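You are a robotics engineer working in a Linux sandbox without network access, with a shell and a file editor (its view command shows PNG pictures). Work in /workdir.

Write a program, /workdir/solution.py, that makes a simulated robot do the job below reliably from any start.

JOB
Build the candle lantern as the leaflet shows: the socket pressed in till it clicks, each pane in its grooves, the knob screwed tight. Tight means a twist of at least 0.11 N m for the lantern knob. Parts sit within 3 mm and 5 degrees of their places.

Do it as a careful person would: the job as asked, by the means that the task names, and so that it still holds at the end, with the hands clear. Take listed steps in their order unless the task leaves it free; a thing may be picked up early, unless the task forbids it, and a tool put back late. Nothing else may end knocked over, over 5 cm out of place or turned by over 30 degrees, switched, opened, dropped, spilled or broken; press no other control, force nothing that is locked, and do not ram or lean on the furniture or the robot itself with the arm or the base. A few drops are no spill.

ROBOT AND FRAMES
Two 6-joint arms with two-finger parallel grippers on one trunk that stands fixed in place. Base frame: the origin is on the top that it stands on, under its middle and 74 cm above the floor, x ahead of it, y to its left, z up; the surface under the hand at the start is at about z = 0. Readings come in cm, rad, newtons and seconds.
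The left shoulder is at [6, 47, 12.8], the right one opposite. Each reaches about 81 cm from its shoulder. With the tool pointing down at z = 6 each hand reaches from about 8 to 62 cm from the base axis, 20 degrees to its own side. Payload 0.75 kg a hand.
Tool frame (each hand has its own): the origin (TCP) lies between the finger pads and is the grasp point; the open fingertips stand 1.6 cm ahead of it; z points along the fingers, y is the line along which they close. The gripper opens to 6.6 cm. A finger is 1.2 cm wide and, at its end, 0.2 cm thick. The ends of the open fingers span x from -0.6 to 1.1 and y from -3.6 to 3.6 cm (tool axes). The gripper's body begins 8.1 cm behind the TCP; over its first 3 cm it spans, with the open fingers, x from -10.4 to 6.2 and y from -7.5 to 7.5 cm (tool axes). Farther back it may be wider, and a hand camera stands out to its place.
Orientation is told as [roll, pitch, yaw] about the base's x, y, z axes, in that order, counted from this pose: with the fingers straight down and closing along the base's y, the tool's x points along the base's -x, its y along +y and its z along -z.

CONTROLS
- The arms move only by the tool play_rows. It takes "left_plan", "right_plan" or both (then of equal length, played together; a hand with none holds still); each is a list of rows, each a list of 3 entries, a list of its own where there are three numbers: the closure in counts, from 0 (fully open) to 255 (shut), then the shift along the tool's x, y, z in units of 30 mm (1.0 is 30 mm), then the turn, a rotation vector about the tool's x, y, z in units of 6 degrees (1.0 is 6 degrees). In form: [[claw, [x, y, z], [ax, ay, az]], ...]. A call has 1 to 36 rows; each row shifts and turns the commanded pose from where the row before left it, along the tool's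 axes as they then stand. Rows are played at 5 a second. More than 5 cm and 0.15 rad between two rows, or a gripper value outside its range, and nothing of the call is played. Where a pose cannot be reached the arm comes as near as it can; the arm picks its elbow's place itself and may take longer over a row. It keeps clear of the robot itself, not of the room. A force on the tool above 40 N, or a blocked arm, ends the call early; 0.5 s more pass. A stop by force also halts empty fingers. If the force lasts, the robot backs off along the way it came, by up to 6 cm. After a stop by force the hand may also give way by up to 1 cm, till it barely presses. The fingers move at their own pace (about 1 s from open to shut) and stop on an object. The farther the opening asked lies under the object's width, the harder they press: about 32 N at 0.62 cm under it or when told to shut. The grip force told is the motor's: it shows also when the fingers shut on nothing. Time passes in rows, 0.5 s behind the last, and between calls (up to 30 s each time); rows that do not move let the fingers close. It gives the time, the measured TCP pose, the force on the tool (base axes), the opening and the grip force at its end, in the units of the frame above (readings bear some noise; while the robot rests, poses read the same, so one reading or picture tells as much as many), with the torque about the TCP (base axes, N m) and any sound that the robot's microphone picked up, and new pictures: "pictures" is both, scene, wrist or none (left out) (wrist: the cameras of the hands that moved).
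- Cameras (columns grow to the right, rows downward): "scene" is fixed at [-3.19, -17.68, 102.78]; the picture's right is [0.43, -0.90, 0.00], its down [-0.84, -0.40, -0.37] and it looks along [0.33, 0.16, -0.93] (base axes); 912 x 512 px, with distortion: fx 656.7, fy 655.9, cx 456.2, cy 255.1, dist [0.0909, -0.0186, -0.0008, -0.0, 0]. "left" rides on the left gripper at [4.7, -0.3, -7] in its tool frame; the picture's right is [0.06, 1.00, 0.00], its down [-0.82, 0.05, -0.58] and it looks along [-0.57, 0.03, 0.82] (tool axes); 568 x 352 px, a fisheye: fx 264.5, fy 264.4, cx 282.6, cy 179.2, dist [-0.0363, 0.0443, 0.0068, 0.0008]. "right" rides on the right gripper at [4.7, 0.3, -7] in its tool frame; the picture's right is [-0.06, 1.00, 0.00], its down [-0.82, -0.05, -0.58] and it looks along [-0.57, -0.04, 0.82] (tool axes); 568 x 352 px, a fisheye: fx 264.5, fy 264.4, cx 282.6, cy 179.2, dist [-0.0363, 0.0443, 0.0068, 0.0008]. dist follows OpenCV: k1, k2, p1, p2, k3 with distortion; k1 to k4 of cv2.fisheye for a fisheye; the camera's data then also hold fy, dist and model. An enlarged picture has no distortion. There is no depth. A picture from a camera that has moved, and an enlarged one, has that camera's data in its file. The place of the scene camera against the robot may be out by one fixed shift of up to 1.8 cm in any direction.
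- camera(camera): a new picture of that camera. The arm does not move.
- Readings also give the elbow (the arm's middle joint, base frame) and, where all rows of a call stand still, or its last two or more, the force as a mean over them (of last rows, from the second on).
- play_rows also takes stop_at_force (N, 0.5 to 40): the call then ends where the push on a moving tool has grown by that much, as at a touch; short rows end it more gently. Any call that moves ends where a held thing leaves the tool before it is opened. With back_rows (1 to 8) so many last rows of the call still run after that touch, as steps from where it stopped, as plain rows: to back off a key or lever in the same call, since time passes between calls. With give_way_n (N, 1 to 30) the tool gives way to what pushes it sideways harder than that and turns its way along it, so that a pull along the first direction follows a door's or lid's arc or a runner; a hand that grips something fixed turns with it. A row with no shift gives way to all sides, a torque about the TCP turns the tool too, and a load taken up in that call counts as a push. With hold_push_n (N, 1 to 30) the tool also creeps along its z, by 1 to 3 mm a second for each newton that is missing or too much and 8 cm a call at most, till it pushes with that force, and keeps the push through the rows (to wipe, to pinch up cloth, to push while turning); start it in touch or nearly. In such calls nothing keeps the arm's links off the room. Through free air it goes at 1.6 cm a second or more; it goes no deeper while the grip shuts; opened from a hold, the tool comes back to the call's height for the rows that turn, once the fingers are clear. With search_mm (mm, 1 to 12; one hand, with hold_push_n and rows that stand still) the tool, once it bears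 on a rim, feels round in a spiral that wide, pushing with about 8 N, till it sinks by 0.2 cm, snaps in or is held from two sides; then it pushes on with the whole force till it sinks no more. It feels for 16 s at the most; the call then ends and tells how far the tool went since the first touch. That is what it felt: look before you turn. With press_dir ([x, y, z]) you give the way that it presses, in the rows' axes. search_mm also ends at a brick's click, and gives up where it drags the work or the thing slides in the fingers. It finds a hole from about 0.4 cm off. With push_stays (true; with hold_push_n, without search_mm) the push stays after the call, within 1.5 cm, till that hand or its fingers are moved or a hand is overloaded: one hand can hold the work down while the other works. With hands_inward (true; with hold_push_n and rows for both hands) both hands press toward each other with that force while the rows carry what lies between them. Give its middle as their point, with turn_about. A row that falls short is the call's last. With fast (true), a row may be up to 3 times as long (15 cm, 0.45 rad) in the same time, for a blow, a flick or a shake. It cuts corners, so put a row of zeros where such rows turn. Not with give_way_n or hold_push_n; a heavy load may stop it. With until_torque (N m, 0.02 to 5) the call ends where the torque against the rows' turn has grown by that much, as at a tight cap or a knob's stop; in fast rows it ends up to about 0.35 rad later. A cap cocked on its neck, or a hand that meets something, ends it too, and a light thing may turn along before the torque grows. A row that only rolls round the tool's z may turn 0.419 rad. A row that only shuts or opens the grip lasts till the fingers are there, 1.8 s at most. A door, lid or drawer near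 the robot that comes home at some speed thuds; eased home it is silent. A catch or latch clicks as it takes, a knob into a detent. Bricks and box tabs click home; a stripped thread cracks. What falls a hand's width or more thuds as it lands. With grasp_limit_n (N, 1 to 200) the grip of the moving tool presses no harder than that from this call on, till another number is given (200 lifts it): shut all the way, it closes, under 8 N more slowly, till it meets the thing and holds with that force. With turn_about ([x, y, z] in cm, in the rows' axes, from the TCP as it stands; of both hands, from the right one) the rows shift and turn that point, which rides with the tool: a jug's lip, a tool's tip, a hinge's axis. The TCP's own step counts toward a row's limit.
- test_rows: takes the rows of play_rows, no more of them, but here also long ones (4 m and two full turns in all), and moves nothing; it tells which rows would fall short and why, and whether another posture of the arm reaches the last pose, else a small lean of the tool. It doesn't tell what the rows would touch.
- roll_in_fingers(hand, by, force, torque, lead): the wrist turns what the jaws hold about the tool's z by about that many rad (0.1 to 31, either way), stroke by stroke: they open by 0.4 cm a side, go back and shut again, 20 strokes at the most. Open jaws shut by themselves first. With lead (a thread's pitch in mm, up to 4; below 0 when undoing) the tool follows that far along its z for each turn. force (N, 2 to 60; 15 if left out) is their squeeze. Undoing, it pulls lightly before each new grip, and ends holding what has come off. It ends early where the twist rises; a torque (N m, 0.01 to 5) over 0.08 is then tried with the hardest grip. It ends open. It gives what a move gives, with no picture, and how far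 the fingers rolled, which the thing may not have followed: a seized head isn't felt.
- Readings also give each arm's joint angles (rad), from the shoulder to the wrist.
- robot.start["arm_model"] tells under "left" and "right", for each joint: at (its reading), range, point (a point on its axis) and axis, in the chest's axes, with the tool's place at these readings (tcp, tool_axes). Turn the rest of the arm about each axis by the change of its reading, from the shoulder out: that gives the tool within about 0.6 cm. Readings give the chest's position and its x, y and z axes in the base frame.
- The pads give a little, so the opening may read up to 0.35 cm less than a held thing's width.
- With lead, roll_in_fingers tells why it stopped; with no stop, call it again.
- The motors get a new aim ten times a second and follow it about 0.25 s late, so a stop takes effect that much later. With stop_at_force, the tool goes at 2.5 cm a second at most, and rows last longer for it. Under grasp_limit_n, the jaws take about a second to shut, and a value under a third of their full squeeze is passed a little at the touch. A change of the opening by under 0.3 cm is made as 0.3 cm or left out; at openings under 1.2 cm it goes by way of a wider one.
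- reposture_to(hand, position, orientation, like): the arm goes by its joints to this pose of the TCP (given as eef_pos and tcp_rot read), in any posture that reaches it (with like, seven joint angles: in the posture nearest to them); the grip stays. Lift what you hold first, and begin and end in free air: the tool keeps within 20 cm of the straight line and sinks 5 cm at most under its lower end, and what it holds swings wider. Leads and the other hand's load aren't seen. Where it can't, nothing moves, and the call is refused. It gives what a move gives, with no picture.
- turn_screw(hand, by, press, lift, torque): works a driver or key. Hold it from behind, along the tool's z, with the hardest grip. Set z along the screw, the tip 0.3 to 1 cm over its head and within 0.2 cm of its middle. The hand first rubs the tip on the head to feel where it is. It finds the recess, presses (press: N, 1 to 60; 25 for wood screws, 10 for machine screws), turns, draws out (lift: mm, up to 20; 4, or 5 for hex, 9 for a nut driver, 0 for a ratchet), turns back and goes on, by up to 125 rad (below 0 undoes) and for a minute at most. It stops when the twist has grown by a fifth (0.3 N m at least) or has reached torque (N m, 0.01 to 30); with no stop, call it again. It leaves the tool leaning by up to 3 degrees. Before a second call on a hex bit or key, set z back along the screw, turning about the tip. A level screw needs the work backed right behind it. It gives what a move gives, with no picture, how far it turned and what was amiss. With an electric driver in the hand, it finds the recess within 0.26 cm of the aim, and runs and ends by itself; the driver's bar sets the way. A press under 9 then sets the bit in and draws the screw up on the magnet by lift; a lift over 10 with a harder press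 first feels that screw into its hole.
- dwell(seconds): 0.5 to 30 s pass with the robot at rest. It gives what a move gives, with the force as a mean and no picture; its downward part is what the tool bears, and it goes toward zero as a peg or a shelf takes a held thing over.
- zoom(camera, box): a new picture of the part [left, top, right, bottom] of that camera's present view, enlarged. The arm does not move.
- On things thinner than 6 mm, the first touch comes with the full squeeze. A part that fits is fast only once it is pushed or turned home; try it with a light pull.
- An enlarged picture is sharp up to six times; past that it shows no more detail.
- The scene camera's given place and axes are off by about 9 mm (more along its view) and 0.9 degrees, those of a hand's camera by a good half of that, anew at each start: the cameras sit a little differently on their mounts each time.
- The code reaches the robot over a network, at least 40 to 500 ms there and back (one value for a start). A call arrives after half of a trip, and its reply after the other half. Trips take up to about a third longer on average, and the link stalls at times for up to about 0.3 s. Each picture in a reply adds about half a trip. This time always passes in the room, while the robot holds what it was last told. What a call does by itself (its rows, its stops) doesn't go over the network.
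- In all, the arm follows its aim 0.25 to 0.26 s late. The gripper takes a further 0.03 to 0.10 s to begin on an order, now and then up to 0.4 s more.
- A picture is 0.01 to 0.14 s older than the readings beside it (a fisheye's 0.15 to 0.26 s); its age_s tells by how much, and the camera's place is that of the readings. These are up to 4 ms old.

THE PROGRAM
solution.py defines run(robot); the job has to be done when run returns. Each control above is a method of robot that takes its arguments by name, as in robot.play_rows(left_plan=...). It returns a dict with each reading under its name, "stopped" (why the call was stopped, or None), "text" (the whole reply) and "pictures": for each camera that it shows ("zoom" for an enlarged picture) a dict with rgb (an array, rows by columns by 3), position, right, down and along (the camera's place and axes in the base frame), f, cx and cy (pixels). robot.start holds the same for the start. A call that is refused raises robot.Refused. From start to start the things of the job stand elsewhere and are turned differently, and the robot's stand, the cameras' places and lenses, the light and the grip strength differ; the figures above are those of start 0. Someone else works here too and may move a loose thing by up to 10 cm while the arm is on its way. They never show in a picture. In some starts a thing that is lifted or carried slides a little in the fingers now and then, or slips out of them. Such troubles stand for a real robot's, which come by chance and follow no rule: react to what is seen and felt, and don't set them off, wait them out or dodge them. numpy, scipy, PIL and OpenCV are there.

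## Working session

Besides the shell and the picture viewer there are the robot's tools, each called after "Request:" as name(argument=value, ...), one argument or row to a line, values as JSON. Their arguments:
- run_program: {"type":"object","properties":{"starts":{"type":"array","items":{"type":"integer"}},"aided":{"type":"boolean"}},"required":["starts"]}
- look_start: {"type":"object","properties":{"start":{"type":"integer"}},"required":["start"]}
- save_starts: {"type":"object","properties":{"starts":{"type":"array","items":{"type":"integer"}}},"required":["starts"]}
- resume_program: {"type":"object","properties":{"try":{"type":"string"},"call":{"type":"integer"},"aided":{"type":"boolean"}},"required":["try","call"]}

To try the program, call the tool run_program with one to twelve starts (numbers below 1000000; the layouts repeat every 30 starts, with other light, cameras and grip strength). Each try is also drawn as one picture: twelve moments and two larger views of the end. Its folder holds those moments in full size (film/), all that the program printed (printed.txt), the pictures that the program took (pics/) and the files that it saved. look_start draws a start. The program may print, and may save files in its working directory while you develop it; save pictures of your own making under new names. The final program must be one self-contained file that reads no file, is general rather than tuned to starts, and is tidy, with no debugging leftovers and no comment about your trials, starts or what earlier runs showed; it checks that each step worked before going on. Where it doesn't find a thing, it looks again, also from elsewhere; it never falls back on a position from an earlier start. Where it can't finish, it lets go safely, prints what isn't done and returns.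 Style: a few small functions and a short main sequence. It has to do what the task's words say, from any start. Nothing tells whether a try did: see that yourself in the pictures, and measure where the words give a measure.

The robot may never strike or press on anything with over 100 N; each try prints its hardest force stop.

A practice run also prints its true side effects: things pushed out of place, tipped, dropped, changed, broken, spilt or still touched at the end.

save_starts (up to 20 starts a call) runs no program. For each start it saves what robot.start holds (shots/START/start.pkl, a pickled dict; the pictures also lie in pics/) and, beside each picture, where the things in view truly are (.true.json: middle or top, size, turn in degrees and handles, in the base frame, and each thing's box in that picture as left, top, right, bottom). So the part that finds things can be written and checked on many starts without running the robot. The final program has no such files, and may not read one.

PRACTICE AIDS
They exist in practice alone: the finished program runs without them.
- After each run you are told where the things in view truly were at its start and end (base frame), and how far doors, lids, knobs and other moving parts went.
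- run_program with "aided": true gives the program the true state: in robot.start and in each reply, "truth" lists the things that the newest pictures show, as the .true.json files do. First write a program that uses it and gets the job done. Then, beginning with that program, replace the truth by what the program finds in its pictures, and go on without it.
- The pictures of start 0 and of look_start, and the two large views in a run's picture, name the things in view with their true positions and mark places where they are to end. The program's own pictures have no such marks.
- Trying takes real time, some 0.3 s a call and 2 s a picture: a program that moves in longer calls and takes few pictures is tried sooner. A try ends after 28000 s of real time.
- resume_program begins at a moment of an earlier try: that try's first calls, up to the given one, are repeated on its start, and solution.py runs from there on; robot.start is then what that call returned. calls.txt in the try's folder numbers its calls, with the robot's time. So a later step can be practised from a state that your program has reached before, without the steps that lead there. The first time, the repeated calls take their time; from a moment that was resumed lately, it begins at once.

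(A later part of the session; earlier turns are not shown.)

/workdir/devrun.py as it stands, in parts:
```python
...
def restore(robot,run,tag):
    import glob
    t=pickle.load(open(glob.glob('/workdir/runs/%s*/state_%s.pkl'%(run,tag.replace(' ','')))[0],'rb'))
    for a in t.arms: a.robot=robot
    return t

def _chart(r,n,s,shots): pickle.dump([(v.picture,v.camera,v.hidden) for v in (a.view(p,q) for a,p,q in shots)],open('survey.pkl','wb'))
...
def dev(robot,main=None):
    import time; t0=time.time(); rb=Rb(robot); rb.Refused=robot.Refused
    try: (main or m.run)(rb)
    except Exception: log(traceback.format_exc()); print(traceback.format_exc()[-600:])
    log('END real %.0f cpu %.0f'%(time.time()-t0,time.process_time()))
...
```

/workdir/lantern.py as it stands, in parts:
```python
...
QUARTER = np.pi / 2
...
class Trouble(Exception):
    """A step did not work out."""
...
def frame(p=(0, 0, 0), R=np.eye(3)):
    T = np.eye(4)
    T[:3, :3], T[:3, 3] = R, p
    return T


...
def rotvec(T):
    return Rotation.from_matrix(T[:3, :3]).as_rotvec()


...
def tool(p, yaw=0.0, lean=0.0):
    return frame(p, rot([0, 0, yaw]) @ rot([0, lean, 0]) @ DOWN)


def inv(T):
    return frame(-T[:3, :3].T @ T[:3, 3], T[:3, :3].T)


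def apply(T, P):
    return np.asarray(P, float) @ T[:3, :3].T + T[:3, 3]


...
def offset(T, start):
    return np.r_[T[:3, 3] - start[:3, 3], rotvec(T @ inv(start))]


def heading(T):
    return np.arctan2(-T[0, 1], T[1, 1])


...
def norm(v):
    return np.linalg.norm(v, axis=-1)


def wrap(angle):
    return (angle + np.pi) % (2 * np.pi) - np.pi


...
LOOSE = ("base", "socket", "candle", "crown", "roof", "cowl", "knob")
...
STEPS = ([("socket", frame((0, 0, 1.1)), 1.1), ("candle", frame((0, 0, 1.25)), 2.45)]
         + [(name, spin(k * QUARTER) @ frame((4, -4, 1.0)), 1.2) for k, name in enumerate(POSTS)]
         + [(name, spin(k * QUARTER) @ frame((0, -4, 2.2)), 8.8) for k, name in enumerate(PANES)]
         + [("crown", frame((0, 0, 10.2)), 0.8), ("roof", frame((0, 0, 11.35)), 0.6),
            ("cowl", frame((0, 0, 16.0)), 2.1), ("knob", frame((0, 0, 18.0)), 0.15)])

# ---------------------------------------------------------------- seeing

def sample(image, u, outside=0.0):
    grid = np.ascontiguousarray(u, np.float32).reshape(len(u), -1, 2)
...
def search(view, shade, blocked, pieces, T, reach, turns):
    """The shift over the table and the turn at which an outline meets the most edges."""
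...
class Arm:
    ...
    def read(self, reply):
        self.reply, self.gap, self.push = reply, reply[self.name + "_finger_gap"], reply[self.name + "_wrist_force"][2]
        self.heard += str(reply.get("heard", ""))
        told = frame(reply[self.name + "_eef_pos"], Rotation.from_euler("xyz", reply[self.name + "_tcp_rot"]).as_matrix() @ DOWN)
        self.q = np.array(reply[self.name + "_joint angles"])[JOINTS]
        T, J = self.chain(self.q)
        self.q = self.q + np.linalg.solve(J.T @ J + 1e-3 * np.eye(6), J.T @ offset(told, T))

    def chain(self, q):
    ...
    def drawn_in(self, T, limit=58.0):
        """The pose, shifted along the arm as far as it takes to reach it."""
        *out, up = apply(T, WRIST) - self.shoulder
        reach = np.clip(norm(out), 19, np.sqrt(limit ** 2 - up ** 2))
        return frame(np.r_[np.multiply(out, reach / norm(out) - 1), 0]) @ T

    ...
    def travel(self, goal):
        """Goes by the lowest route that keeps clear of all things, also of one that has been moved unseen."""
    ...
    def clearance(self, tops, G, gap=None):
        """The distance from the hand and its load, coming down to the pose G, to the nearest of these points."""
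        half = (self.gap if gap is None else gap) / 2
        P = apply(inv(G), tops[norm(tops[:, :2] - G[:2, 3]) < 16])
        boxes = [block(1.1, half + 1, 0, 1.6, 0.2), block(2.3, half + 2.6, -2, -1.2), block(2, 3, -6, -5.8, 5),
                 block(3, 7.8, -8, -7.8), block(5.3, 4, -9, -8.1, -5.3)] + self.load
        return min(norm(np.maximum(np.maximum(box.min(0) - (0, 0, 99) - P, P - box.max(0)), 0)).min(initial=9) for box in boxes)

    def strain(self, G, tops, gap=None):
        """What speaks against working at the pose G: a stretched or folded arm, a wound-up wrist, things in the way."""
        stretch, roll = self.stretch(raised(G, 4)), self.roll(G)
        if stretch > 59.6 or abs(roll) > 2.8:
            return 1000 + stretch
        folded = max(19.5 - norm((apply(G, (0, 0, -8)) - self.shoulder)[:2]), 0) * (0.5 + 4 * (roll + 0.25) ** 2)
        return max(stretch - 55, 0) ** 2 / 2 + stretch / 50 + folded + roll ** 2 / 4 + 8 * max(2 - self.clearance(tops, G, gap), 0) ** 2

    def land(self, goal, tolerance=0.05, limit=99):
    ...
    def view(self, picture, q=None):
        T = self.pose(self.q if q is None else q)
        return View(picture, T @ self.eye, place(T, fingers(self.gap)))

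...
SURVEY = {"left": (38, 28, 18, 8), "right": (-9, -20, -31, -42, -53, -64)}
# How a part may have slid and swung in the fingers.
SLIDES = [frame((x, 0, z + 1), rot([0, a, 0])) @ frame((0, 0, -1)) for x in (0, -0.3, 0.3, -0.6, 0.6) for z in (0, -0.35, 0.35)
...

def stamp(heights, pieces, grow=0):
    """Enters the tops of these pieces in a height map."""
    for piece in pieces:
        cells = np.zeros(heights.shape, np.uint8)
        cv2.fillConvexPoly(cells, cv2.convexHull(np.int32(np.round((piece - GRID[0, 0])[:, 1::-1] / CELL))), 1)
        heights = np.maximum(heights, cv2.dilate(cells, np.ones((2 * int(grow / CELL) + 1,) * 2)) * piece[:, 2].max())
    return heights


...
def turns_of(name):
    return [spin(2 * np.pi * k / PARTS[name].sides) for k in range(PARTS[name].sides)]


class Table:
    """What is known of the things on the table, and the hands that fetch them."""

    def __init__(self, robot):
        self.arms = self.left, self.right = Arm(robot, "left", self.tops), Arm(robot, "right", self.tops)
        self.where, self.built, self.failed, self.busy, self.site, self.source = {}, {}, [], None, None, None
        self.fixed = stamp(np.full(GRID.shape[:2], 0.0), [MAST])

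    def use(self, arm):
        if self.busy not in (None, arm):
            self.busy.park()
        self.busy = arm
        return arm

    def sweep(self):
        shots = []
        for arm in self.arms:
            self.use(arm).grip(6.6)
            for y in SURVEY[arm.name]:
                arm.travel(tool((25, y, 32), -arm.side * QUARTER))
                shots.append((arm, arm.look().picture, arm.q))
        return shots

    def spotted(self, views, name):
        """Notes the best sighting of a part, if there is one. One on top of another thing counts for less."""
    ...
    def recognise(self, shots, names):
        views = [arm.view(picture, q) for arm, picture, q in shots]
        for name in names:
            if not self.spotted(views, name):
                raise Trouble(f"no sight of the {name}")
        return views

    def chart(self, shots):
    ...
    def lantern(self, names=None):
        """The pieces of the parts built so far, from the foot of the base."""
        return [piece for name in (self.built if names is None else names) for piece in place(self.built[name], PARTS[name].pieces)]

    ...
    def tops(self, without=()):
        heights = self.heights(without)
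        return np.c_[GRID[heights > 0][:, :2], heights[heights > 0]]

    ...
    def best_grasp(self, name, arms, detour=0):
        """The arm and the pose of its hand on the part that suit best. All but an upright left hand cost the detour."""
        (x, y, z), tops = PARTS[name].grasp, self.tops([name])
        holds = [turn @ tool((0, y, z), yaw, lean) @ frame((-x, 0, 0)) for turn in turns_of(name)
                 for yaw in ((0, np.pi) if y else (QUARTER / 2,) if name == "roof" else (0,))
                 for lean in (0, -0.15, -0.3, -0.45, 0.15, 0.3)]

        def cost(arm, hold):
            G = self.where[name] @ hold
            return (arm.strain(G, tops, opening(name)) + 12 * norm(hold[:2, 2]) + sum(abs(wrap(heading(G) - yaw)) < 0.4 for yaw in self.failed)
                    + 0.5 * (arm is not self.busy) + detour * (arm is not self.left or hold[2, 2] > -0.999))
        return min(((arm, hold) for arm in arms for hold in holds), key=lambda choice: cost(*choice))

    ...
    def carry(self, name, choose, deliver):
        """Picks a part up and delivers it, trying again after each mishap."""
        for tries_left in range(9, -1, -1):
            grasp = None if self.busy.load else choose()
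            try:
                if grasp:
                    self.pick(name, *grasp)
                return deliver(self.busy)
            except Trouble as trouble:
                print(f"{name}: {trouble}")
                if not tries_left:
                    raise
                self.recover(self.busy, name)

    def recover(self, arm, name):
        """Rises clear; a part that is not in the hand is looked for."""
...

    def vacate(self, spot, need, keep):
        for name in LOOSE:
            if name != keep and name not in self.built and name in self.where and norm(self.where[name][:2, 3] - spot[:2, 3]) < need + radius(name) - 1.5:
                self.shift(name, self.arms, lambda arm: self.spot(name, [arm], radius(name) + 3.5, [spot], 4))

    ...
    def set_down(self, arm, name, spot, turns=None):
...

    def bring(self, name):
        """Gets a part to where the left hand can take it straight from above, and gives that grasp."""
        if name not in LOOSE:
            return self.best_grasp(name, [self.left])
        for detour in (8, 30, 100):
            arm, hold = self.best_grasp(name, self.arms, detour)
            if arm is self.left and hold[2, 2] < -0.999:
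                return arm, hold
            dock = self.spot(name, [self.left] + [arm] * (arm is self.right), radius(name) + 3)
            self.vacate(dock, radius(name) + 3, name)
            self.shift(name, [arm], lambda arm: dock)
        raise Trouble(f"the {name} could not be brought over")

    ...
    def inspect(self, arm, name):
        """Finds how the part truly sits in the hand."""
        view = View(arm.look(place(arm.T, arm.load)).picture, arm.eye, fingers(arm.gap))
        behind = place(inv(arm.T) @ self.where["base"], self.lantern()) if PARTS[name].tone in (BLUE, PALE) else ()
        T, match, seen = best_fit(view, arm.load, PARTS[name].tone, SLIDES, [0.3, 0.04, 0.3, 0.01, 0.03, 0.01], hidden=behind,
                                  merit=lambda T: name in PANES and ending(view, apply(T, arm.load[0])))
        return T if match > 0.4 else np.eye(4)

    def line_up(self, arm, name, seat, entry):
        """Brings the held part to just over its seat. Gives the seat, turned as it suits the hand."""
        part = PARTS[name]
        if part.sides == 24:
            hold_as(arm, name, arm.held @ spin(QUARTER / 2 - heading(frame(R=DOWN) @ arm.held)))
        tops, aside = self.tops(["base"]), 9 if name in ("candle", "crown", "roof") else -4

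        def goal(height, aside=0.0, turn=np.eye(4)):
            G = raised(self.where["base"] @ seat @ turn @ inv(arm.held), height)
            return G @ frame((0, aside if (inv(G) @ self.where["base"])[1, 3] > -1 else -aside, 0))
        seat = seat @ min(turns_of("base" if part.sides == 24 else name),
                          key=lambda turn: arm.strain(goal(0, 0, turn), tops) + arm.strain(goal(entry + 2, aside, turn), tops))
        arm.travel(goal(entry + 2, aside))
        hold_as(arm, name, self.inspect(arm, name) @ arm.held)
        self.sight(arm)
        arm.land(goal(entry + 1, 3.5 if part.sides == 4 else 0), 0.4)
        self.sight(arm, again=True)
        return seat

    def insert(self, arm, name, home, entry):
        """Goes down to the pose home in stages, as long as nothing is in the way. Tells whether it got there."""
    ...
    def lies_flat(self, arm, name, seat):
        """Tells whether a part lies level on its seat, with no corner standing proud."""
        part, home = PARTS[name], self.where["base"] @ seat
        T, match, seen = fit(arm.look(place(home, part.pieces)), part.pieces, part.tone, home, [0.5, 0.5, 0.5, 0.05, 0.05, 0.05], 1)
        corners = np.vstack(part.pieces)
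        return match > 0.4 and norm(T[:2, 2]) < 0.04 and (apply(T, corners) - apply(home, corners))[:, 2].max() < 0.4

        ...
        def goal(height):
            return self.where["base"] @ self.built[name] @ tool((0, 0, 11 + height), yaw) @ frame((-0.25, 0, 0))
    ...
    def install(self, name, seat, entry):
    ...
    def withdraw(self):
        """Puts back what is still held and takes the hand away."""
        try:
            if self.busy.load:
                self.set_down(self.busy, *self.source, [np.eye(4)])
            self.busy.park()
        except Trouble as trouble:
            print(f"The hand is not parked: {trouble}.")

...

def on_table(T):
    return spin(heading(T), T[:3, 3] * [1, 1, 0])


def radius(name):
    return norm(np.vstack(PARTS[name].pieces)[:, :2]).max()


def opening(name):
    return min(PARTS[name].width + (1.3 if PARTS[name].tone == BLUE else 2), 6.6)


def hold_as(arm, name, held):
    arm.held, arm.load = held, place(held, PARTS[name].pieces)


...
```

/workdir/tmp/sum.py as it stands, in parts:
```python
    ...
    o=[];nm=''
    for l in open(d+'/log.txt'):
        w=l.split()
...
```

```bash
cd /workdir && grep -H "slipped" runs/*/log.txt | grep TROUBLE | sed 's/runs\///; s/\/log.txt//; s/Trouble(.*fingers.)//' | cut -c1-100; ls runs | wc -l; echo; grep -H "inspect" runs/04[0-5]*/log.txt runs/03[4-8]*/log.txt | python -c "
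import sys,re
import numpy as np
for l in sys.stdin:
    m=re.match(r'runs/(\S+)/log.txt:\s*(\d+).*inspect (.*?) p \[(.*?)\] d \[(.*?)\] \[(.*?)\] match (\S+)',l)
    if not m: continue
    d=np.array(m[5].split(),float); a=np.array(m[6].split(),float)
    if abs(d[2])>0.3 or abs(d[0])>0.35 or abs(a).max()>3.5: print(m[1],m[2],m[3],d,a,m[7])
"
```

```text
028_start60:431  776 TROUBLE roof  right [ 24.66 -44.15   7.08] 0.49
028_start62: 79  171 TROUBLE socket  left [21.38  6.75 12.95] 3.06
034_start62: 78  160 TROUBLE socket  right [21.39  9.71  5.  ] 0.0
034_start62:415  780 TROUBLE roof  right [ 22.22 -37.25  18.25] 0.0
038_start70: 74  171 TROUBLE base  left [ 4.61 22.42 12.22] 0.0
038_start70:391  812 TROUBLE roof  right [21.36 -4.73 12.77] 0.0
040_start72:428  810 TROUBLE roof  left [21.21 -0.35  6.8 ] 0.5
040_start74:342  649 TROUBLE crown  right [ 19.28 -24.83  11.34] 0.0
044_start74: 31  681 TROUBLE crown  right [ 19.33 -25.01  11.51] 0.0
044_start74:125  858 TROUBLE cowl  right [15.99 -0.93  4.5 ] 0.0
045_start78:470  912 TROUBLE cowl  left [ 9.57 16.47 22.28] 0.0
045_start80:498  979 TROUBLE roof  right [ 27.12 -34.57  13.  ] 0.0
045_start87:432  826 TROUBLE cowl  left [10.61 14.6  20.48] 0.0
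045_start88: 75  165 TROUBLE base  left [17.42  1.15 14.04] 0.0
045_start88:474  911 TROUBLE cowl  left [14.9  -1.18 14.83] 0.0
108

040_start69 415 cowl [-0.13  0.02  0.08] [-0.34  6.74  0.02] 0.82
040_start72 174 post 2 [-0.21 -0.    0.34] [-0.3   1.17 -0.23] 0.85
040_start72 279 pane 2 [-0.32  0.    0.31] [-0.24  3.07 -0.41] 0.87
040_start72 329 pane 4 [-0.48  0.    0.58] [-0.19  7.7  -0.42] 0.87
040_start74 501 knob [ 0.   -0.01  0.24] [-0.08  4.31  0.05] 0.79
040_start75 323 pane 4 [ 0.4  -0.01 -0.33] [ 0.01 -0.25 -0.23] 0.85
040_start77 127 candle [ 0.02 -0.01  0.49] [-0.78 -1.73 -0.02] 0.92
040_start77 428 roof [0.01 0.   0.45] [ 0.07  0.01 -0.17] 0.91
042_start77 28 knob [-0.12 -0.02  0.05] [-0.32  5.32  0.09] 0.59
045_start78 345 pane 4 [ 0.03 -0.01  0.41] [-0.09  1.65 -0.19] 0.85
045_start78 468 cowl [ 0.03 -0.02  0.62] [-0.69  0.33 -0.07] 0.84
045_start83 406 roof [-0.17 -0.01  0.49] [-0.66 -0.18  0.21] 0.97
045_start87 350 crown [-0.01 -0.03  0.52] [ 0.12 -0.27  0.02] 0.73
045_start88 212 post 3 [-0.09  0.    0.83] [-0.45  1.   -0.34] 0.94
034_start63 136 candle [ 0.12  0.01 -0.01] [ 0.27 -4.   -0.09] 0.90
037_start69 250 pane 2 [-0.43  0.    0.17] [-0.17 -0.58 -0.28] 0.87
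037_start69 271 pane 2 [-0.29 -0.    0.25] [ 0.02 16.95 -0.02] 0.66
037_start69 281 pane 2 [-0.16 -0.   -0.39] [ 0.2   5.65 -0.02] 0.88
037_start69 297 pane 2 [-0.19 -0.   -0.33] [0.16 5.29 0.03] 0.88
037_start69 311 pane 2 [-0.11 -0.   -0.32] [0.13 4.54 0.05] 0.91
038_start70 295 pane 3 [-0.16 -0.01  0.41] [-0.07  2.54 -0.11] 0.91
038_start70 366 crown [0.   0.01 0.48] [-0.45  0.43 -0.2 ] 0.85
```

```bash
cd /workdir && grep -n -A48 "PICK socket" runs/045_start80/log.txt | cut -c1-200 | head -56; grep -B12 -A3 "MISSED" runs/045_start80/log.txt | cut -c1-170 | head -34
```

```text
38: 79  186 PICK socket left [60.23 22.28 -0.  ]
39- 82  194 fit#17 measure socket p [61.13 22.18 -0.15] d [ 0.91 -0.1  -0.15] [-0.04 -0.02 -0.02] match 0.71 seen 1.00 f 798
40- 85  200  land left n 2 miss 0.105 dz -0.04
41- 86  200 fit#18 measure socket p [61.13 22.18 -0.15] d [0. 0. 0.] [0. 0. 0.] match 0.00 seen 1.00 f 735
42- 86  200 TROUBLE socket Trouble('the socket is not where it was') left [61.24 22.1   4.48] 6.2
43- 86  200 SAVED trouble86 call 86
44- 88  203  push left miss [-0.02  0.09 -0.45] F [2.3, -1.1, -2.3]
45: 91  207 PICK socket left [68.02 21.96  0.  ]
46- 94  212 fit#19 measure socket p [68.09 22.   -0.03] d [ 0.08  0.04 -0.03] [ 0.01 -0.08  0.  ] match 0.77 seen 1.00 f 817
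47- 95  213 TROUBLE socket Trouble('a pose is out of reach') left [66.44 22.49  8.79] 6.2
48- 95  213 SAVED trouble95 call 95
49- 97  215  push left miss [ 0.24 -0.08 -0.69] F [4.4, -1.8, 0.7]
50:100  220 PICK socket left [68.02 21.92  0.  ]
51-101  222 TROUBLE socket Trouble('a pose is out of reach') left [49.65 29.73 26.65] 6.6
52-101  222 SAVED trouble101 call 101
53-103  224  push left miss [-0.12  0.07  0.64] F [-0.2, -0.3, 1.3]
54:106  227 PICK socket left [68.   21.97  0.  ]
55-109  232 fit#20 measure socket p [68.05 21.86 -0.13] d [ 0.05 -0.11 -0.13] [-0.04  0.03 -0.01] match 0.75 seen 1.00 f 820
56-114  242  land left n 4 miss 0.110 dz -0.08
57-115  242 fit#21 measure socket p [68.13 21.84 -0.15] d [ 0.08 -0.02 -0.02] [ 0.23 -0.13 -0.  ] match 0.84 seen 1.00 f 702
58-116  244  push left miss [-0.03 -0.23 -0.03] F [0.8, 0.3, 1.6]
59-117  246  grip left 4.06 32.5 [68.28 21.58  2.85]
60-120  254  push left miss [-0.09 -0.04  0.13] F [-1.1, 0.2, 3.5]
61:122  257 PICK socket left [48.42 37.95 -0.  ]
62-125  262 fit#22 measure socket p [48.44 38.07 -0.08] d [ 0.02  0.13 -0.08] [-0.09 -0.3   0.  ] match 0.83 seen 1.00 f 902
63-132  276  land left n 6 miss 0.078 dz -0.02
64-133  276 fit#23 measure socket p [48.37 38.09 -0.05] d [-0.07  0.02  0.03] [ 0.   -0.45 -0.01] match 0.84 seen 1.00 f 796
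65-134  277  push left miss [ 0.07 -0.14 -0.03] F [0.4, -0.7, 2.1]
66-135  279  grip left 4.1 33.0 [48.69 37.95  2.91]
67-138  288 fit#24 inspect socket p [-0.02 -0.02  0.07] d [-0.02 -0.02  0.07] [-0.85  1.18  0.02] match 0.85 seen 0.77 f 715
68-139  288 fit#25 sight  p [13.13 17.77 -0.21] d [ 0.11 -0.19 -0.21] [-0.02 -0.23 -1.06] match 0.91 seen 0.76 f 298
69-139  288  lean left [ 1.31 -1.94  1.92]
70-140  292  land left n 1 miss 0.129 dz -0.13
71-141  292 fit#26 sight  p [12.96 17.78 -0.26] d [-0.14 -0.   -0.03] [-0.03 -0.02  0.01] match 0.94 seen 0.83 f 274
72-141  292  lean left [ 1.32 -1.9   1.95]
73-145  301  land left n 4 miss 0.036 dz 0.03
74-145  301  free 0.8
75-146  303  sink dz 0.15 F [0.0, 1.6, 6.8] turn [-0.37 -2.99 -3.66] tq [-0.01  0.07 -0.  ]
76-147  304 SOUND heard: snap
77-147  304  push left miss [ 0.03 -0.09  0.31] F [0.4, 2.9, 11.5]
78-147  304 DEPTH -0.19 off 0.13
79-150  307 fit#27 sight  p [12.99 17.76 -0.29] d [ 0.03 -0.02 -0.02] [-0.01 -0.   -0.06] match 0.95 seen 0.92 f 310
80-150  307  lean left [ 1.32 -1.89  1.97]
81-151  309  grip left 0.0 25.6 [12.2  17.05  8.03]
82-153  314  land left n 2 miss 0.057 dz 0.15
83-154  315 SAVED candle call 154
84-154  315 PICK candle right [41.74 -2.87 -0.  ]
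85-158  328 fit#28 measure candle p [41.42 -3.13 -0.59] d [-0.32 -0.26 -0.59] [ 0.44 -0.41 -0.01] match 0.93 seen 1.00 f 810
86-163  338  land right n 4 miss 0.055 dz 0.05
87-164  338 fit#29 measure candle p [41.4  -3.15 -0.63] d [-0.02 -0.03 -0.04] [-0.19 -0.14  0.  ] match 0.73 seen 1.00 f 740
88-165  341  push right miss [ 0.   -0.04  0.05] F [1.2, 1.6, 2.5]
89-166  342  grip right 3.46 32.7 [41.58 -3.02  4.13]
90-169  350  push right miss [-0.17  0.04  0.02] F [-0.1, 0.8, 0.7]
91-171  353 PICK candle left [14.82  0.02 -0.  ]
92-175  368 fit#30 measure candle p [14.72  1.09 -0.53] d [-0.1   1.07 -0.53] [-0.52 -0.06 -0.  ] match 0.96 seen 1.00 f 925
93-178  374  land left n 2 miss 0.095 dz -0.05
179  374 fit#31 measure candle p [14.73  1.19 -0.55] d [ 0.01  0.1  -0.02] [-0.39 -0.09 -0.01] match 0.77 seen 1.00 f 814
180  376  push left miss [-0.   -0.04  0.02] F [0.4, -0.4, 1.9]
181  378  grip left 3.43 32.7 [14.78  0.97  4.08]
184  386 fit#32 inspect candle p [ 0.12 -0.01 -0.03] d [ 0.12 -0.01 -0.03] [-0.74 -2.17 -0.12] match 0.88 seen 0.58 f 684
185  386 fit#33 sight  p [13.12 17.79 -0.3 ] d [ 0.13  0.04 -0.01] [ 0.01  0.01 -0.06] match 0.93 seen 0.73 f 242
185  386  lean left [ 1.32 -1.89  1.97]
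186  391  land left n 1 miss 0.167 dz 0.18
187  391 fit#34 sight  p [13.   17.86 -0.29] d [-0.12  0.06  0.01] [-0.01 -0.   -0.02] match 0.94 seen 0.71 f 346
187  391  lean left [ 1.32 -1.89  1.6 ]
190  398  land left n 3 miss 0.041 dz -0.03
190  398  free 1.8
191  399  sink dz 0.17 F [-0.6, 2.1, 7.5] turn [ 4.04 -0.41 -0.65] tq [-0.   -0.01  0.07]
191  399 MISSED 1.92 off 0.13
192  401  push left miss [ 0.06 -0.08  0.29] F [0.3, -1.0, -4.3]
192  401 TROUBLE candle Trouble('the candle does not go in') left [13.39 17.86  9.3 ] 3.43
192  401 SAVED trouble192 call 192
193  402  push left miss [-0.01 -0.06  0.15] F [0.6, -0.8, -3.0]
195  405 fit#35 inspect candle p [-0.01 -0.    0.01] d [-0.01 -0.    0.01] [-0.12  0.09  0.  ] match 0.96 seen 0.55 f 696
196  405 fit#36 sight  p [13.05 17.82 -0.31] d [ 0.05 -0.03 -0.02] [ 0.02 -0.    0.09] match 0.94 seen 0.72 f 240
196  405  lean left [ 1.32 -1.9   1.6 ]
197  410  land left n 1 miss 0.080 dz 0.02
198  410 fit#37 sight  p [12.98 17.84 -0.3 ] d [-0.08  0.02  0.01] [-0.01 -0.   -0.02] match 0.95 seen 0.72 f 341
198  410  lean left [ 1.32 -1.89  1.41]
199  412  land left n 1 miss 0.042 dz 0.07
199  412  free 1.4
200  414  sink dz 0.12 F [1.3, 3.2, 8.4] turn [ 2.03 -2.45  1.28] tq [0. 0. 0.]
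200  414 MISSED 1.87 off 0.09
201  416  push left miss [-0.07 -0.14  0.07] F [0.7, -1.2, -3.3]
201  416 TROUBLE candle Trouble('the candle does not go in') left [13.23 17.79  9.08] 3.43
201  416 SAVED trouble201 call 201
```

```bash
cd /workdir && python - <<'E'
import glob,re
for d in sorted(glob.glob('runs/04[05]*')):
    nm='';o=[]
    for l in open(d+'/log.txt'):
        w=l.split()
        if len(w)<3: continue
        if w[2]=='PICK': nm=w[3]
        if nm!='candle': continue
        if w[2]=='free': o.append('free '+w[3])
        if w[2]=='sink': o.append('sink '+w[4]+' '+re.search(r'F \[(.*?)\]',l)[1].replace(' ',''))
        if w[2]=='push' and o and not o[-1].startswith(('MISS','DEP')): o.append(re.search(r'F \[(.*?)\]',l)[1].split()[-1])
        if w[2] in('DEPTH','MISSED'): o.append(w[2]+' '+w[3]+' '+w[5]+' |')
    print(d[5:],' '.join(o))
E
```

```text
040_start69 free 1.5 sink 0.10 -0.6,-0.5,1.5 2.4 15.2 DEPTH -0.07 0.04 |
040_start72 free 1.3 sink 0.08 -0.8,1.0,4.4 1.9 12.6 DEPTH -0.19 0.05 |
040_start73 free 1.7 sink 0.10 -1.6,-0.3,3.9 1.9 15.3 DEPTH -0.17 0.07 |
040_start74 free 1.6 sink -0.04 0.6,-1.4,0.9 1.3 14.2 DEPTH -0.11 0.05 |
040_start75 free 2.2 sink 0.13 -1.1,-1.4,4.6 2.1 22.3 DEPTH -0.06 0.08 |
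040_start76 free 1.7 sink 0.00 0.3,-0.1,2.1 2.4 16.5 DEPTH -0.09 0.11 |
040_start77 free 0.7 sink 0.02 -1.0,-1.0,1.6 0.5 16.7 DEPTH -0.19 0.13 |
040_start79 free 1.7 sink 0.11 0.3,0.3,2.2 3.1 17.7 DEPTH -0.15 0.07 |
045_start78 free 2.8 sink 0.15 -0.4,0.3,5.9 MISSED 1.90 0.10 | free 1.7 sink -0.00 0.6,-1.4,1.3 1.3 18.2 DEPTH -0.11 0.06 |
045_start80 free 1.8 sink 0.17 -0.6,2.1,7.5 MISSED 1.92 0.13 | free 1.4 sink 0.12 1.3,3.2,8.4 MISSED 1.87 0.09 | free 1.7 sink 0.10 0.5,1.1,2.3 1.8 15.1 DEPTH -0.10 0.11 |
045_start83 free 2.3 sink -0.06 1.1,-0.7,1.7 1.5 16.6 DEPTH -0.13 0.09 |
045_start84 free 2.0 sink 0.03 0.5,-1.1,2.0 2.0 15.5 DEPTH -0.16 0.02 |
045_start85 free 2.6 sink 0.12 -1.2,0.3,2.9 2.0 15.3 DEPTH -0.04 0.11 |
045_start86 free 1.8 sink 0.04 0.6,-0.8,0.7 2.1 17.0 DEPTH -0.10 0.18 |
045_start87 free 1.9 sink 0.00 0.4,0.2,1.4 2.0 17.8 DEPTH -0.18 0.08 |
045_start88 free 2.8 sink -0.09 0.0,-0.8,1.2 1.9 16.9 DEPTH -0.11 0.12 |
```

```bash
cd /workdir && cat > solution.py <<'E'
import sys; sys.path.insert(0, '/workdir')
import lantern as m, numpy as np, re
def run(robot):
    t=m.Table(robot)
    for arm in t.arms:
        b=-arm.side*0.9
        def G(d,roll,lean,z): return m.tool(np.r_[arm.shoulder[:2]+d*np.array([np.cos(b),np.sin(b)]),z],b+roll,lean)
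        t.use(arm).travel(G(26,0,0,26))
        first=True
        for z in (2.3,6):
          for lean in (0,.15,.3,.45,.6):
            o=[]
            for roll in (-1.6,-1.0,-.5,-.25,0,.25,.5,1.0,1.6):
                poses=[arm.chain(arm.aim)[0],G(26,roll,lean,20)]+[G(d,roll,lean,z) for d in range(24,7,-1)]
                rows=[[0,list(s[:3,3]/3),list(m.rotvec(s)/np.radians(6))] for s in [m.inv(a)@c for a,c in zip(poses,poses[1:])]]
                r=robot.test_rows(**{arm.name+'_plan':rows})
                if first: print(r['text'][:400]); first=False
                k=re.search(r'row (\d+)',r['text']); o.append('%2d'%(27-int(k[1])) if k else ' 0')
            print(arm.name,z,lean,' '.join(o))
E
```

```text
(no output)
```

Request:
run_program(
  starts=[78],
)

```text
start 78: the program ran to its end; ended at 40 s after 183 calls; force stops 0; side effects: none; picture: runs/046_start78/film.png
truly, at the start (base frame, cm): lantern base middle [25.9, 5.9, 1.1], turned -96.0 degrees; votive candle middle [41.1, -4.2, 2.9], turned 178.0 degrees; grooved post middle [25.5, 33.9, 5.5], turned 90.0 degrees; amber pane middle [38.5, 33.8, 4.4], turned 0.0 degrees; grooved post middle [25.5, 29.3, 5.5], turned 90.0 degrees; amber pane middle [38.5, 29.4, 4.4], turned 0.0 degrees; grooved post middle [25.5, 24.7, 5.5], turned 90.0 degrees; amber pane middle [38.5, 24.8, 4.4], turned 0.0 degrees; grooved post middle [25.5, 20.1, 5.5], turned 90.0 degrees; amber pane middle [38.5, 20.0, 4.4], turned 0.0 degrees; crown frame middle [13.6, -15.1, 0.9], turned 77.0 degrees; lantern roof middle [28.8, -34.0, 3.4], turned -113.0 degrees; copper cowl middle [40.9, -40.4, 0.8], turned 55.0 degrees; candle socket middle [40.6, 2.9, 1.3], turned 167.0 degrees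; lantern knob middle [37.2, -13.4, 1.2], turned 141.0 degrees; lantern leaflet middle [58.7, 3.5, 13.3], turned -90.0 degrees
truly, at the end (base frame, cm): lantern base middle [25.9, 5.9, 1.1], turned -96.0 degrees; votive candle middle [41.1, -4.2, 2.9], turned 178.0 degrees; grooved post middle [25.5, 33.9, 5.5], turned 90.0 degrees; amber pane middle [38.5, 33.8, 4.4], turned 0.0 degrees; grooved post middle [25.5, 29.3, 5.5], turned 90.0 degrees; amber pane middle [38.5, 29.4, 4.4], turned 0.0 degrees; grooved post middle [25.5, 24.7, 5.5], turned 90.0 degrees; amber pane middle [38.5, 24.8, 4.4], turned 0.0 degrees; grooved post middle [25.5, 20.1, 5.5], turned 90.0 degrees; amber pane middle [38.5, 20.0, 4.4], turned 0.0 degrees; crown frame middle [13.6, -15.1, 0.9], turned 77.0 degrees; lantern roof middle [28.8, -34.0, 3.4], turned -113.0 degrees; copper cowl middle [40.9, -40.4, 0.8], turned 55.0 degrees; candle socket middle [40.6, 2.9, 1.3], turned 167.0 degrees; lantern knob middle [37.2, -13.4, 1.2], turned 141.0 degrees; pouring pan middle [26.5, 59.0, 1.1], turned -90.0 degrees
left hand would fall short: row 10, 11, 12, 13, 14, 15, 16, 17, 18 (row 10: the arm would meet the robot's body; short by 1.3 cm and 0.0 rad; no clear posture reaches the last pose from here)
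left 2.3 0 17 18 15 14 14 15 16 18 18
left 2.3 0.15 17 17 14 13 13 14 16 18 18
left 2.3 0.3 17 16 13 12 12 13 15 17 18
left 2.3 0.45 17 15 13 12 12 13 14 17 18
left 2.3 0.6 17 15 13 12 12 13 14 16 18
left 6 0 17 16 14 12 13 14 15 17 17
left 6 0.15 16 16 13 12 13 13 15 16 17
left 6 0.3 16 15 13 12 13 14 14 16 17
left 6 0.45 16 15 14 12 13 14 15 16 17
left 6 0.6 16 15 14 13 13 14 15 16 17
right hand would fall short: row 10, 11, 12, 13, 14, 15, 16, 17, 18 (row 10: the arm would meet the robot's body; short by 1.2 cm and 0.0 rad; no clear posture reaches the last pose from here)
right 2.3 0 17 18 16 15 14 13 15 17 17
right 2.3 0.15 17 17 15 14 13 13 14 17 17
right 2.3 0.3 17 17 15 13 12 12 13 16 17
right 2.3 0.45 18 16 14 13 12 12 13 15 17
right 2.3 0.6 18 16 14 13 12 11 13 15 17
right 6 0 16 16 15 14 13 12 13 16 16
right 6 0.15 17 16 14 13 12 12 13 16 16
right 6 0.3 17 16 14 13 13 12 13 15 16
right 6 0.45 17 16 14 13 13 12 13 15 16
right 6 0.6 17 16 14 14 13 13 14 15 16
```

```bash
cd /workdir && grep -B16 -A12 "MISSED 8" runs/045_start78/log.txt | cut -c1-170; grep -A22 "PICK pane 4" runs/045_start80/log.txt | cut -c1-170 | tail -14;  grep -A24 "PICK pane 4" runs/045_start83/log.txt | cut -c1-170 | tail -16
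```

```text
224  452 SAVED pane 1 call 224
224  452 PICK pane 1 left [39.01 33.91  0.5 ]
227  456 fit#56 measure pane 1 p [38.9  33.74  0.17] d [-0.12 -0.17 -0.33] [-1.57 -0.78 -0.28] match 0.59 seen 1.00 f 744
227  456 fit#57 measure pane 1 p [38.9  33.75  0.16] d [ 0.01  0.01 -0.34] [-1.52 -0.81 -0.3 ] match 0.57 seen 1.00 f 744
231  464  land left n 3 miss 0.088 dz -0.02
232  466  push left miss [ 0.02  0.08 -0.  ] F [1.3, -0.8, 2.1]
233  467  grip left 0.19 30.8 [38.73 34.04  7.67]
236  476 fit#58 inspect pane 1 p [ 0.07 -0.   -0.16] d [ 0.07 -0.   -0.16] [-0.06  0.08 -0.27] match 0.86 seen 0.66 f 511
237  476 fit#59 sight  p [13.54 17.69 -0.39] d [-0.13  0.12 -0.08] [ 0.07 -0.23  0.17] match 0.71 seen 0.98 f 459
237  476  lean left [ 2.89 -2.   -0.94]
238  480  land left n 1 miss 0.184 dz 0.11
239  480 fit#60 sight  p [13.58 17.63 -0.32] d [ 0.11 -0.04  0.05] [0.08 0.01 0.02] match 0.82 seen 0.81 f 523
239  480  lean left [ 2.9  -2.09 -0.96]
240  483  land left n 1 miss 0.037 dz -0.06
240  483  free 0.4
241  485  sink dz 0.62 F [0.7, -3.3, 13.1] turn [-18.05  -9.61  -2.68] tq [ 0.04  0.39 -0.05]
241  485 MISSED 8.72 off 0.52
242  486  push left miss [-0.11 -0.    0.26] F [0.8, -1.1, -3.1]
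242  486 TROUBLE pane 1 Trouble('the pane 1 does not go in') left [16.9  15.53 19.28] 0.19
242  486 SAVED trouble242 call 242
243  488  push left miss [-0.03  0.16  0.23] F [0.3, 0.2, -3.4]
245  489 fit#61 inspect pane 1 p [-0.01  0.   -0.01] d [-0.01  0.   -0.01] [-0.03  0.4  -0.02] match 0.90 seen 0.67 f 504
246  489 fit#62 sight  p [13.47 17.64 -0.36] d [-0.11  0.04 -0.04] [-0.01 -0.06 -0.09] match 0.76 seen 1.00 f 459
246  489  lean left [ 2.96 -2.05 -0.96]
247  494  land left n 1 miss 0.141 dz -0.02
248  494 fit#63 sight  p [13.52 17.58 -0.3 ] d [ 0.07 -0.06  0.05] [ 0.04 -0.01  0.05] match 0.84 seen 0.82 f 520
248  494  lean left [ 2.97 -2.09 -0.89]
255  508  land left n 7 miss 0.030 dz -0.04
255  508  free 2.4
413  817  land left n 1 miss 0.080 dz 0.14
414  817 fit#100 sight  p [13.08 17.41 -0.28] d [-0.1   0.06  0.02] [-0.03  0.01  0.01] match 0.67 seen 0.89 f 504
414  817  lean left [ 1.16 -1.73  1.57]
419  828  land left n 5 miss 0.049 dz -0.04
419  828  free 1.0
420  830  sink dz 0.03 F [-0.3, 0.8, 1.4] turn [-0.06  0.06 -0.7 ] tq [ 0.04  0.01 -0.02]
421  832  push left miss [ 0.02  0.02 -0.01] F [-0.1, -1.6, 1.7]
422  833  push left miss [-0.03 -0.03  0.02] F [-0.4, 0.9, 1.6]
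423  835  push left miss [-0.02  0.01  0.09] F [-0.5, 0.4, 1.7]
424  837  push left miss [-0.01 -0.07  0.07] F [-0.1, 0.1, 1.3]
425  838  push left miss [-0.04  0.    0.1 ] F [0.5, -0.1, 2.0]
426  840  push left miss [0.03 0.02 0.09] F [-0.7, 0.5, 2.7]
426  840 DEPTH -0.06 off 0.06
431  846 fit#101 sight  p [13.14 17.28 -0.33] d [ 0.05 -0.14 -0.05] [-0.4  -0.54  0.1 ] match 0.64 seen 1.00 f 583
317  584  land left n 1 miss 0.111 dz 0.09
318  584 fit#87 sight  p [ 7.23 20.8  -0.07] d [ 0.06  0.02 -0.01] [ 0.03 -0.    0.05] match 0.64 seen 0.89 f 486
318  584  lean left [ 1.25 -1.34  0.24]
322  592  land left n 4 miss 0.030 dz 0.01
322  592  free 1.8
323  594  sink dz -0.02 F [-0.6, -1.2, 1.8] turn [-0.08 -0.06 -0.82] tq [ 0.02  0.02 -0.09]
324  595  push left miss [ 0.06 -0.04  0.07] F [0.3, 0.1, 1.1]
325  597  push left miss [ 0.04 -0.    0.06] F [0.6, -0.5, 2.0]
326  599  push left miss [-0.01  0.04  0.08] F [0.5, 0.1, 2.5]
327  600  push left miss [-0.04  0.07 -0.08] F [0.1, 0.0, 2.2]
328  602  push left miss [-0.06  0.03 -0.03] F [0.2, -0.9, 1.6]
329  603  push left miss [-0.16 -0.1   0.36] F [-1.0, 1.3, 14.9]
329  603 DEPTH 0.21 off 0.24
334  610 fit#88 sight  p [ 7.34 20.92 -0.09] d [ 0.11  0.13 -0.02] [ 0.49 -0.34  0.1 ] match 0.65 seen 1.00 f 590
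334  610  lean left [ 1.61 -1.82  0.24]
334  610 fit#89 leans post 1 p [12.86 21.    0.91] d [ 0.  0. -0.] [-0.02 -0.    0.18] match 0.81 seen 0.54 f 590
```

```bash
cd /workdir && python - <<'E'
import re
s=open('lantern.py').read()
def rep(a,b,n=1):
    global s
    assert s.count(a)==n,(a,s.count(a)); s=s.replace(a,b)
def cut(name):
    """remove a method of Table and return its text"""
    global s
    m=re.search(r'\n    def %s\(self.*?\n(?=\n    def |\n\ndef |\n\nclass )'%name,s[s.index('class Table'):],re.S)
    a=s.index('class Table')+m.start(); t=m[0]; s=s[:a]+s[a+len(t):]; return t

rep('''        folded = max(19.5 - norm((apply(G, (0, 0, -8)) - self.shoulder)[:2]), 0) * (0.5 + 4 * (roll + 0.25) ** 2)
        return max(stretch - 55, 0) ** 2 / 2 + stretch / 50 + folded + roll ** 2 / 4 + 8 * max(2 - self.clearance(tops, G, gap), 0) ** 2
''','''        folded = min(15.3 + 4 * abs(roll + 0.12 * self.side), 19.3) - norm((apply(G, (0, 0, -7)) - self.shoulder)[:2])
        return (max(stretch - 55, 0) ** 2 / 2 + stretch / 50 + 12 * max(folded, 0) + roll ** 2 / 4
                + 8 * max(2 - self.clearance(tops, G, gap), 0) ** 2)
''')
rep('''    def sweep(self):
''','''    def sweep(self, x=25, shift=0):
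''')
rep('''                arm.travel(tool((25, y, 32), -arm.side * QUARTER))
''','''                arm.travel(arm.drawn_in(tool((x, y + shift, 32), -arm.side * QUARTER), 59.5))
''')
rep('''        views = [arm.view(picture, q) for arm, picture, q in shots]
        for name in names:
            if not self.spotted(views, name):
                raise Trouble(f"no sight of the {name}")
        return views
''','''        """Notes these parts and gives the views. While one is missing, more shots are taken from elsewhere."""
        for track in ((36, 5), (18, -5), None):
            views = [arm.view(picture, q) for arm, picture, q in shots]
            names = [name for name in names if not self.spotted(views, name)]
            if not names:
                return views
            if track:
                shots += self.sweep(*track)
        raise Trouble(f"no sight of the {names[0]}")
''')
rep('''tool((0, y, z), yaw, lean) @ frame((-x, 0, 0))''','''tool((0, y, z - 1), yaw, lean) @ frame((-x, 0, -1))''')
rep('''(0, -0.15, -0.3, -0.45, 0.15, 0.3)''','''(0, -0.15, -0.3, -0.45, -0.6, 0.15, 0.3)''')
rep('''            return (arm.strain(G, tops, opening(name)) + 12 * norm(hold[:2, 2]) + sum(abs(wrap(heading(G) - yaw)) < 0.4 for yaw in self.failed)
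                    + 0.5 * (arm is not self.busy) + detour * (arm is not self.left or hold[2, 2] > -0.999))
''','''            tried = sum(abs(wrap(heading(G) - yaw)) < 0.4 for yaw in self.failed)
            return (arm.strain(G, tops, opening(name)) + 12 * norm(hold[:2, 2]) + tried + 0.5 * (arm is not self.busy)
                    + detour * (arm is not self.left or hold[2, 2] > -0.999))
''')
rep('''            if name != keep and name not in self.built and name in self.where and norm(self.where[name][:2, 3] - spot[:2, 3]) < need + radius(name) - 1.5:
''','''            loose = name != keep and name in self.where and name not in self.built
            if loose and norm(self.where[name][:2, 3] - spot[:2, 3]) < need + radius(name) - 1.5:
''')
rep('''    def vacate(self, spot, need, keep):
''','''    def vacate(self, spot, need, keep):
        """Clears the loose parts from around a spot, all but one."""
''')
rep('''    def bring(self, name):''','''    def put_back(self, arm):
        name, spot = self.source
        self.set_down(arm, name, spot, turns_of(name))

    def bring(self, name):''')
rep('''                self.set_down(self.busy, *self.source, [np.eye(4)])
''','''                self.put_back(self.busy)
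''')
rep('''        except Trouble as trouble:
            print(f"The hand is not parked''','''        except (Trouble, self.busy.robot.Refused) as trouble:
            print(f"The hand is not parked''')
rep('''        tops, aside = self.tops(["base"]), 9 if name in ("candle", "crown", "roof") else -4
''','''        tops, aside = self.tops(["base"]), ASIDE.get(name, -4)
''')
rep('''        seat = seat @ min(turns_of("base" if part.sides == 24 else name),
                          key=lambda turn: arm.strain(goal(0, 0, turn), tops) + arm.strain(goal(entry + 2, aside, turn), tops))
        arm.travel(goal(entry + 2, aside))
        hold_as(arm, name, self.inspect(arm, name) @ arm.held)
''','''
        def cost(turn):
            beside = goal(entry + 2, aside, turn)
            return arm.strain(goal(0, 0, turn), tops) + arm.strain(beside, tops) + norm(offset(beside, arm.T)[:2]) / 20
        seat = seat @ min(turns_of("base" if part.sides == 24 else name), key=cost)
        arm.travel(goal(entry + 2, aside))
        hold_as(arm, name, self.inspect(arm, name) @ arm.held)
        if name in LOOSE and np.vstack(arm.load)[:, 2].min() > 1.2:
            self.put_back(arm)
            raise Trouble(f"the {name} has slid to the fingertips")
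''')
rep('''

# ---------------------------------------------------------------- seeing''','''
# How far beside its seat a part is held for a look at it and at the lantern.
ASIDE = {"candle": 9, "crown": 9, "roof": 9, "cowl": 11}


# ---------------------------------------------------------------- seeing''')
porter=''.join(cut(n) for n in 'best_grasp pick carry recover spot vacate shift set_down put_back bring withdraw'.split())
builder=''.join(cut(n) for n in 'set_base landmarks sight find_lantern inspect line_up insert lies_flat put press_socket screw leans pinch true_up install'.split())
helpers=s[s.index('def on_table'):s.index('def run(robot)')]
s=s.replace(helpers,'')
i=helpers.index('def hold_as')
on_table=helpers[:helpers.index('def radius')]
rep('class Table:\n    """What is known of the things on the table, and the hands that fetch them."""',on_table+'class Table:\n    """Finds the things on the table and keeps track of them."""')
rep('def run(robot):\n    table = Table(robot)',
 '# ---------------------------------------------------------------- carrying\n\n'+helpers[helpers.index('def radius'):]
 +'class Porter(Table):\n    """Fetches parts with either hand."""\n'+porter
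 +'\n\n# ---------------------------------------------------------------- building\n\n'
 +s[s.index('# How a part may have slid'):s.index('def stamp')]
 +'class Builder(Porter):\n    """Puts the lantern together with the left hand."""\n'+builder+'\n\ndef run(robot):\n    builder = Builder(robot)')
t=s[s.index('# How a part may have slid'):s.index('def stamp')]
s=s.replace(t,'\n\n',1)
i=s.index('def run(robot)'); s=s[:i]+s[i:].replace('table.','builder.')
open('lantern.py','w').write(s)
d=open('devrun.py').read()
for n in 'insert install lies_flat leans pinch sight'.split():
    d=d.replace('m.Table.%s'%n,'m.Builder.%s'%n).replace("m.Table,'%s'"%n,"m.Builder,'%s'"%n)
for n in 'recover pick'.split(): d=d.replace('m.Table.%s'%n,'m.Porter.%s'%n)
d=d.replace("    for a in t.arms: a.robot=robot\n    return t","    for a in t.arms: a.robot=robot\n    t.__class__=m.Builder\n    return t")
open('devrun.py','w').write(d)
E
python -c "import lantern" && grep -n "^class \|^def \|^# --\|^[A-Z]* = " lantern.py | sed -n 50,120p; awk 'length>140{print FILENAME": "FNR": "length}' lantern.py; sed -n '/^CELL/,/^def stamp/p' lantern.py; tail -22 lantern.py
```

```text
561:CELL = 0.5
562:GRID = np.mgrid[-15:75:CELL, -80:60:CELL, 0:1][..., 0].transpose(1, 2, 0)
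563:MAST = turned((2.8, 0), (2.8, 80))
564:SURVEY = {"left": (38, 28, 18, 8), "right": (-9, -20, -31, -42, -53, -64)}
567:def stamp(heights, pieces, grow=0):
576:def room(taken):
580:def turns_of(name):
584:def on_table(T):
588:class Table:
733:# ---------------------------------------------------------------- carrying
735:def radius(name):
739:def opening(name):
743:def hold_as(arm, name, held):
747:def take(arm, name, T, hold):
762:def holds(arm, name):
766:def let_go(arm, name):
771:class Porter(Table):
895:# ---------------------------------------------------------------- building
898:SLIDES = [frame((x, 0, z + 1), rot([0, a, 0])) @ frame((0, 0, -1)) for x in (0, -0.3, 0.3, -0.6, 0.6) for z in (0, -0.35, 0.35)
902:class Builder(Porter):
1105:def run(robot):
CELL = 0.5
GRID = np.mgrid[-15:75:CELL, -80:60:CELL, 0:1][..., 0].transpose(1, 2, 0)
MAST = turned((2.8, 0), (2.8, 80))
SURVEY = {"left": (38, 28, 18, 8), "right": (-9, -20, -31, -42, -53, -64)}


def stamp(heights, pieces, grow=0):
    def install(self, name, seat, entry):
        seat = self.carry(name, lambda: self.bring(name), lambda arm: self.put(arm, name, seat, entry))
        if name == "socket":
            self.press_socket()
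        self.built[name] = seat
        if name in POSTS[-1:] + PANES:
            self.true_up()
        if name == "knob" and not self.lies_flat(self.left, "roof", self.built.pop("roof")):
            raise Trouble("the roof has come off its seat")


def run(robot):
    builder = Builder(robot)
    try:
        builder.explore()
        builder.set_base()
        for step in STEPS:
            builder.install(*step)
        print("The lantern is built.")
    except (Trouble, robot.Refused) as trouble:
        print(f"Stopped: {trouble}. Not done:", ", ".join(name for name, *_ in STEPS if name not in builder.built))
    builder.withdraw()
```

```bash
cd /workdir && python - <<'E'
s=open('lantern.py').read()
a='''        if name == "knob" and not self.lies_flat(self.left, "roof", self.built.pop("roof")):
'''
assert a in s
s=s.replace(a,'''        if name == "knob" and not self.lies_flat(self.left, "roof", self.built["roof"]):
            del self.built["roof"]
''')
open('lantern.py','w').write(s)
E
cat > solution.py <<'E'
import sys; sys.path.insert(0, '/workdir')
from devrun import dev, restore, m
def main(robot):
    t=restore(robot,'045_start78','trouble470')
    try:
        t.recover(t.left,'cowl')
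        for step in m.STEPS[-2:]: t.install(*step)
        print('built')
    except m.Trouble as e: print('stopped',e)
    t.withdraw()
def run(robot):
    dev(robot,main)
E
sed -n '468,472p' runs/045_start78/calls.txt | cut -c1-150
```

```text
468 909.6 s zoom
469 911.4 s zoom
470 912.5 s play_rows
471 913.8 s play_rows
472 915.3 s play_rows
```

Request:
resume_program(
  try="045_start78",
  call=470,
)

```text
start 78: the program ran to its end; ended at 1128 s after 142 calls; force stops 0; side effects: none; picture: runs/047_start78/film.png
truly, at the start (base frame, cm): lantern base middle [25.9, 5.9, 1.1], turned -96.0 degrees; votive candle middle [41.1, -4.2, 2.9], turned 178.0 degrees; grooved post middle [25.5, 33.9, 5.5], turned 90.0 degrees; amber pane middle [38.5, 33.8, 4.4], turned 0.0 degrees; grooved post middle [25.5, 29.3, 5.5], turned 90.0 degrees; amber pane middle [38.5, 29.4, 4.4], turned 0.0 degrees; grooved post middle [25.5, 24.7, 5.5], turned 90.0 degrees; amber pane middle [38.5, 24.8, 4.4], turned 0.0 degrees; grooved post middle [25.5, 20.1, 5.5], turned 90.0 degrees; amber pane middle [38.5, 20.0, 4.4], turned 0.0 degrees; crown frame middle [13.6, -15.1, 0.9], turned 77.0 degrees; lantern roof middle [28.8, -34.0, 3.4], turned -113.0 degrees; copper cowl middle [40.9, -40.4, 0.8], turned 55.0 degrees; candle socket middle [40.6, 2.9, 1.3], turned 167.0 degrees; lantern knob middle [37.2, -13.4, 1.2], turned 141.0 degrees; lantern leaflet middle [58.7, 3.5, 13.3], turned -90.0 degrees
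truly, at the end (base frame, cm): lantern base middle [12.7, 17.2, 1.1], turned -122.0 degrees; votive candle middle [12.7, 17.2, 4.3], turned -65.0 degrees; grooved post middle [11.5, 22.7, 6.0], turned -122.0 degrees; grooved post middle [7.2, 15.9, 6.0], turned -32.0 degrees; amber pane middle [9.4, 19.3, 6.1], turned -122.0 degrees; grooved post middle [14.0, 11.7, 6.0], turned 58.0 degrees; amber pane middle [10.6, 13.8, 6.1], turned -32.0 degrees; crown frame middle [12.8, 17.2, 11.1], turned 58.0 degrees; lantern roof middle [12.8, 17.2, 14.7], turned -122.0 degrees; copper cowl middle [-2.0, 35.3, 0.8], turned -8.0 degrees; candle socket middle [12.7, 17.2, 2.3], turned -160.0 degrees; lantern knob middle [37.2, -13.4, 1.2], turned 141.0 degrees; pouring pan middle [26.5, 59.0, 1.1], turned -90.0 degrees; wick bridge middle [34.5, 59.0, 0.8], turned -90.0 degrees
cowl: the hand is empty
cowl: the hand is empty
cowl: the hand is empty
cowl: the hand is empty
cowl: the hand is empty
cowl: the hand is empty
cowl: the hand is empty
cowl: the hand is empty
cowl: the hand is empty
cowl: the hand is empty
stopped the hand is empty
The hand is not parked: a pose is out of reach.
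```

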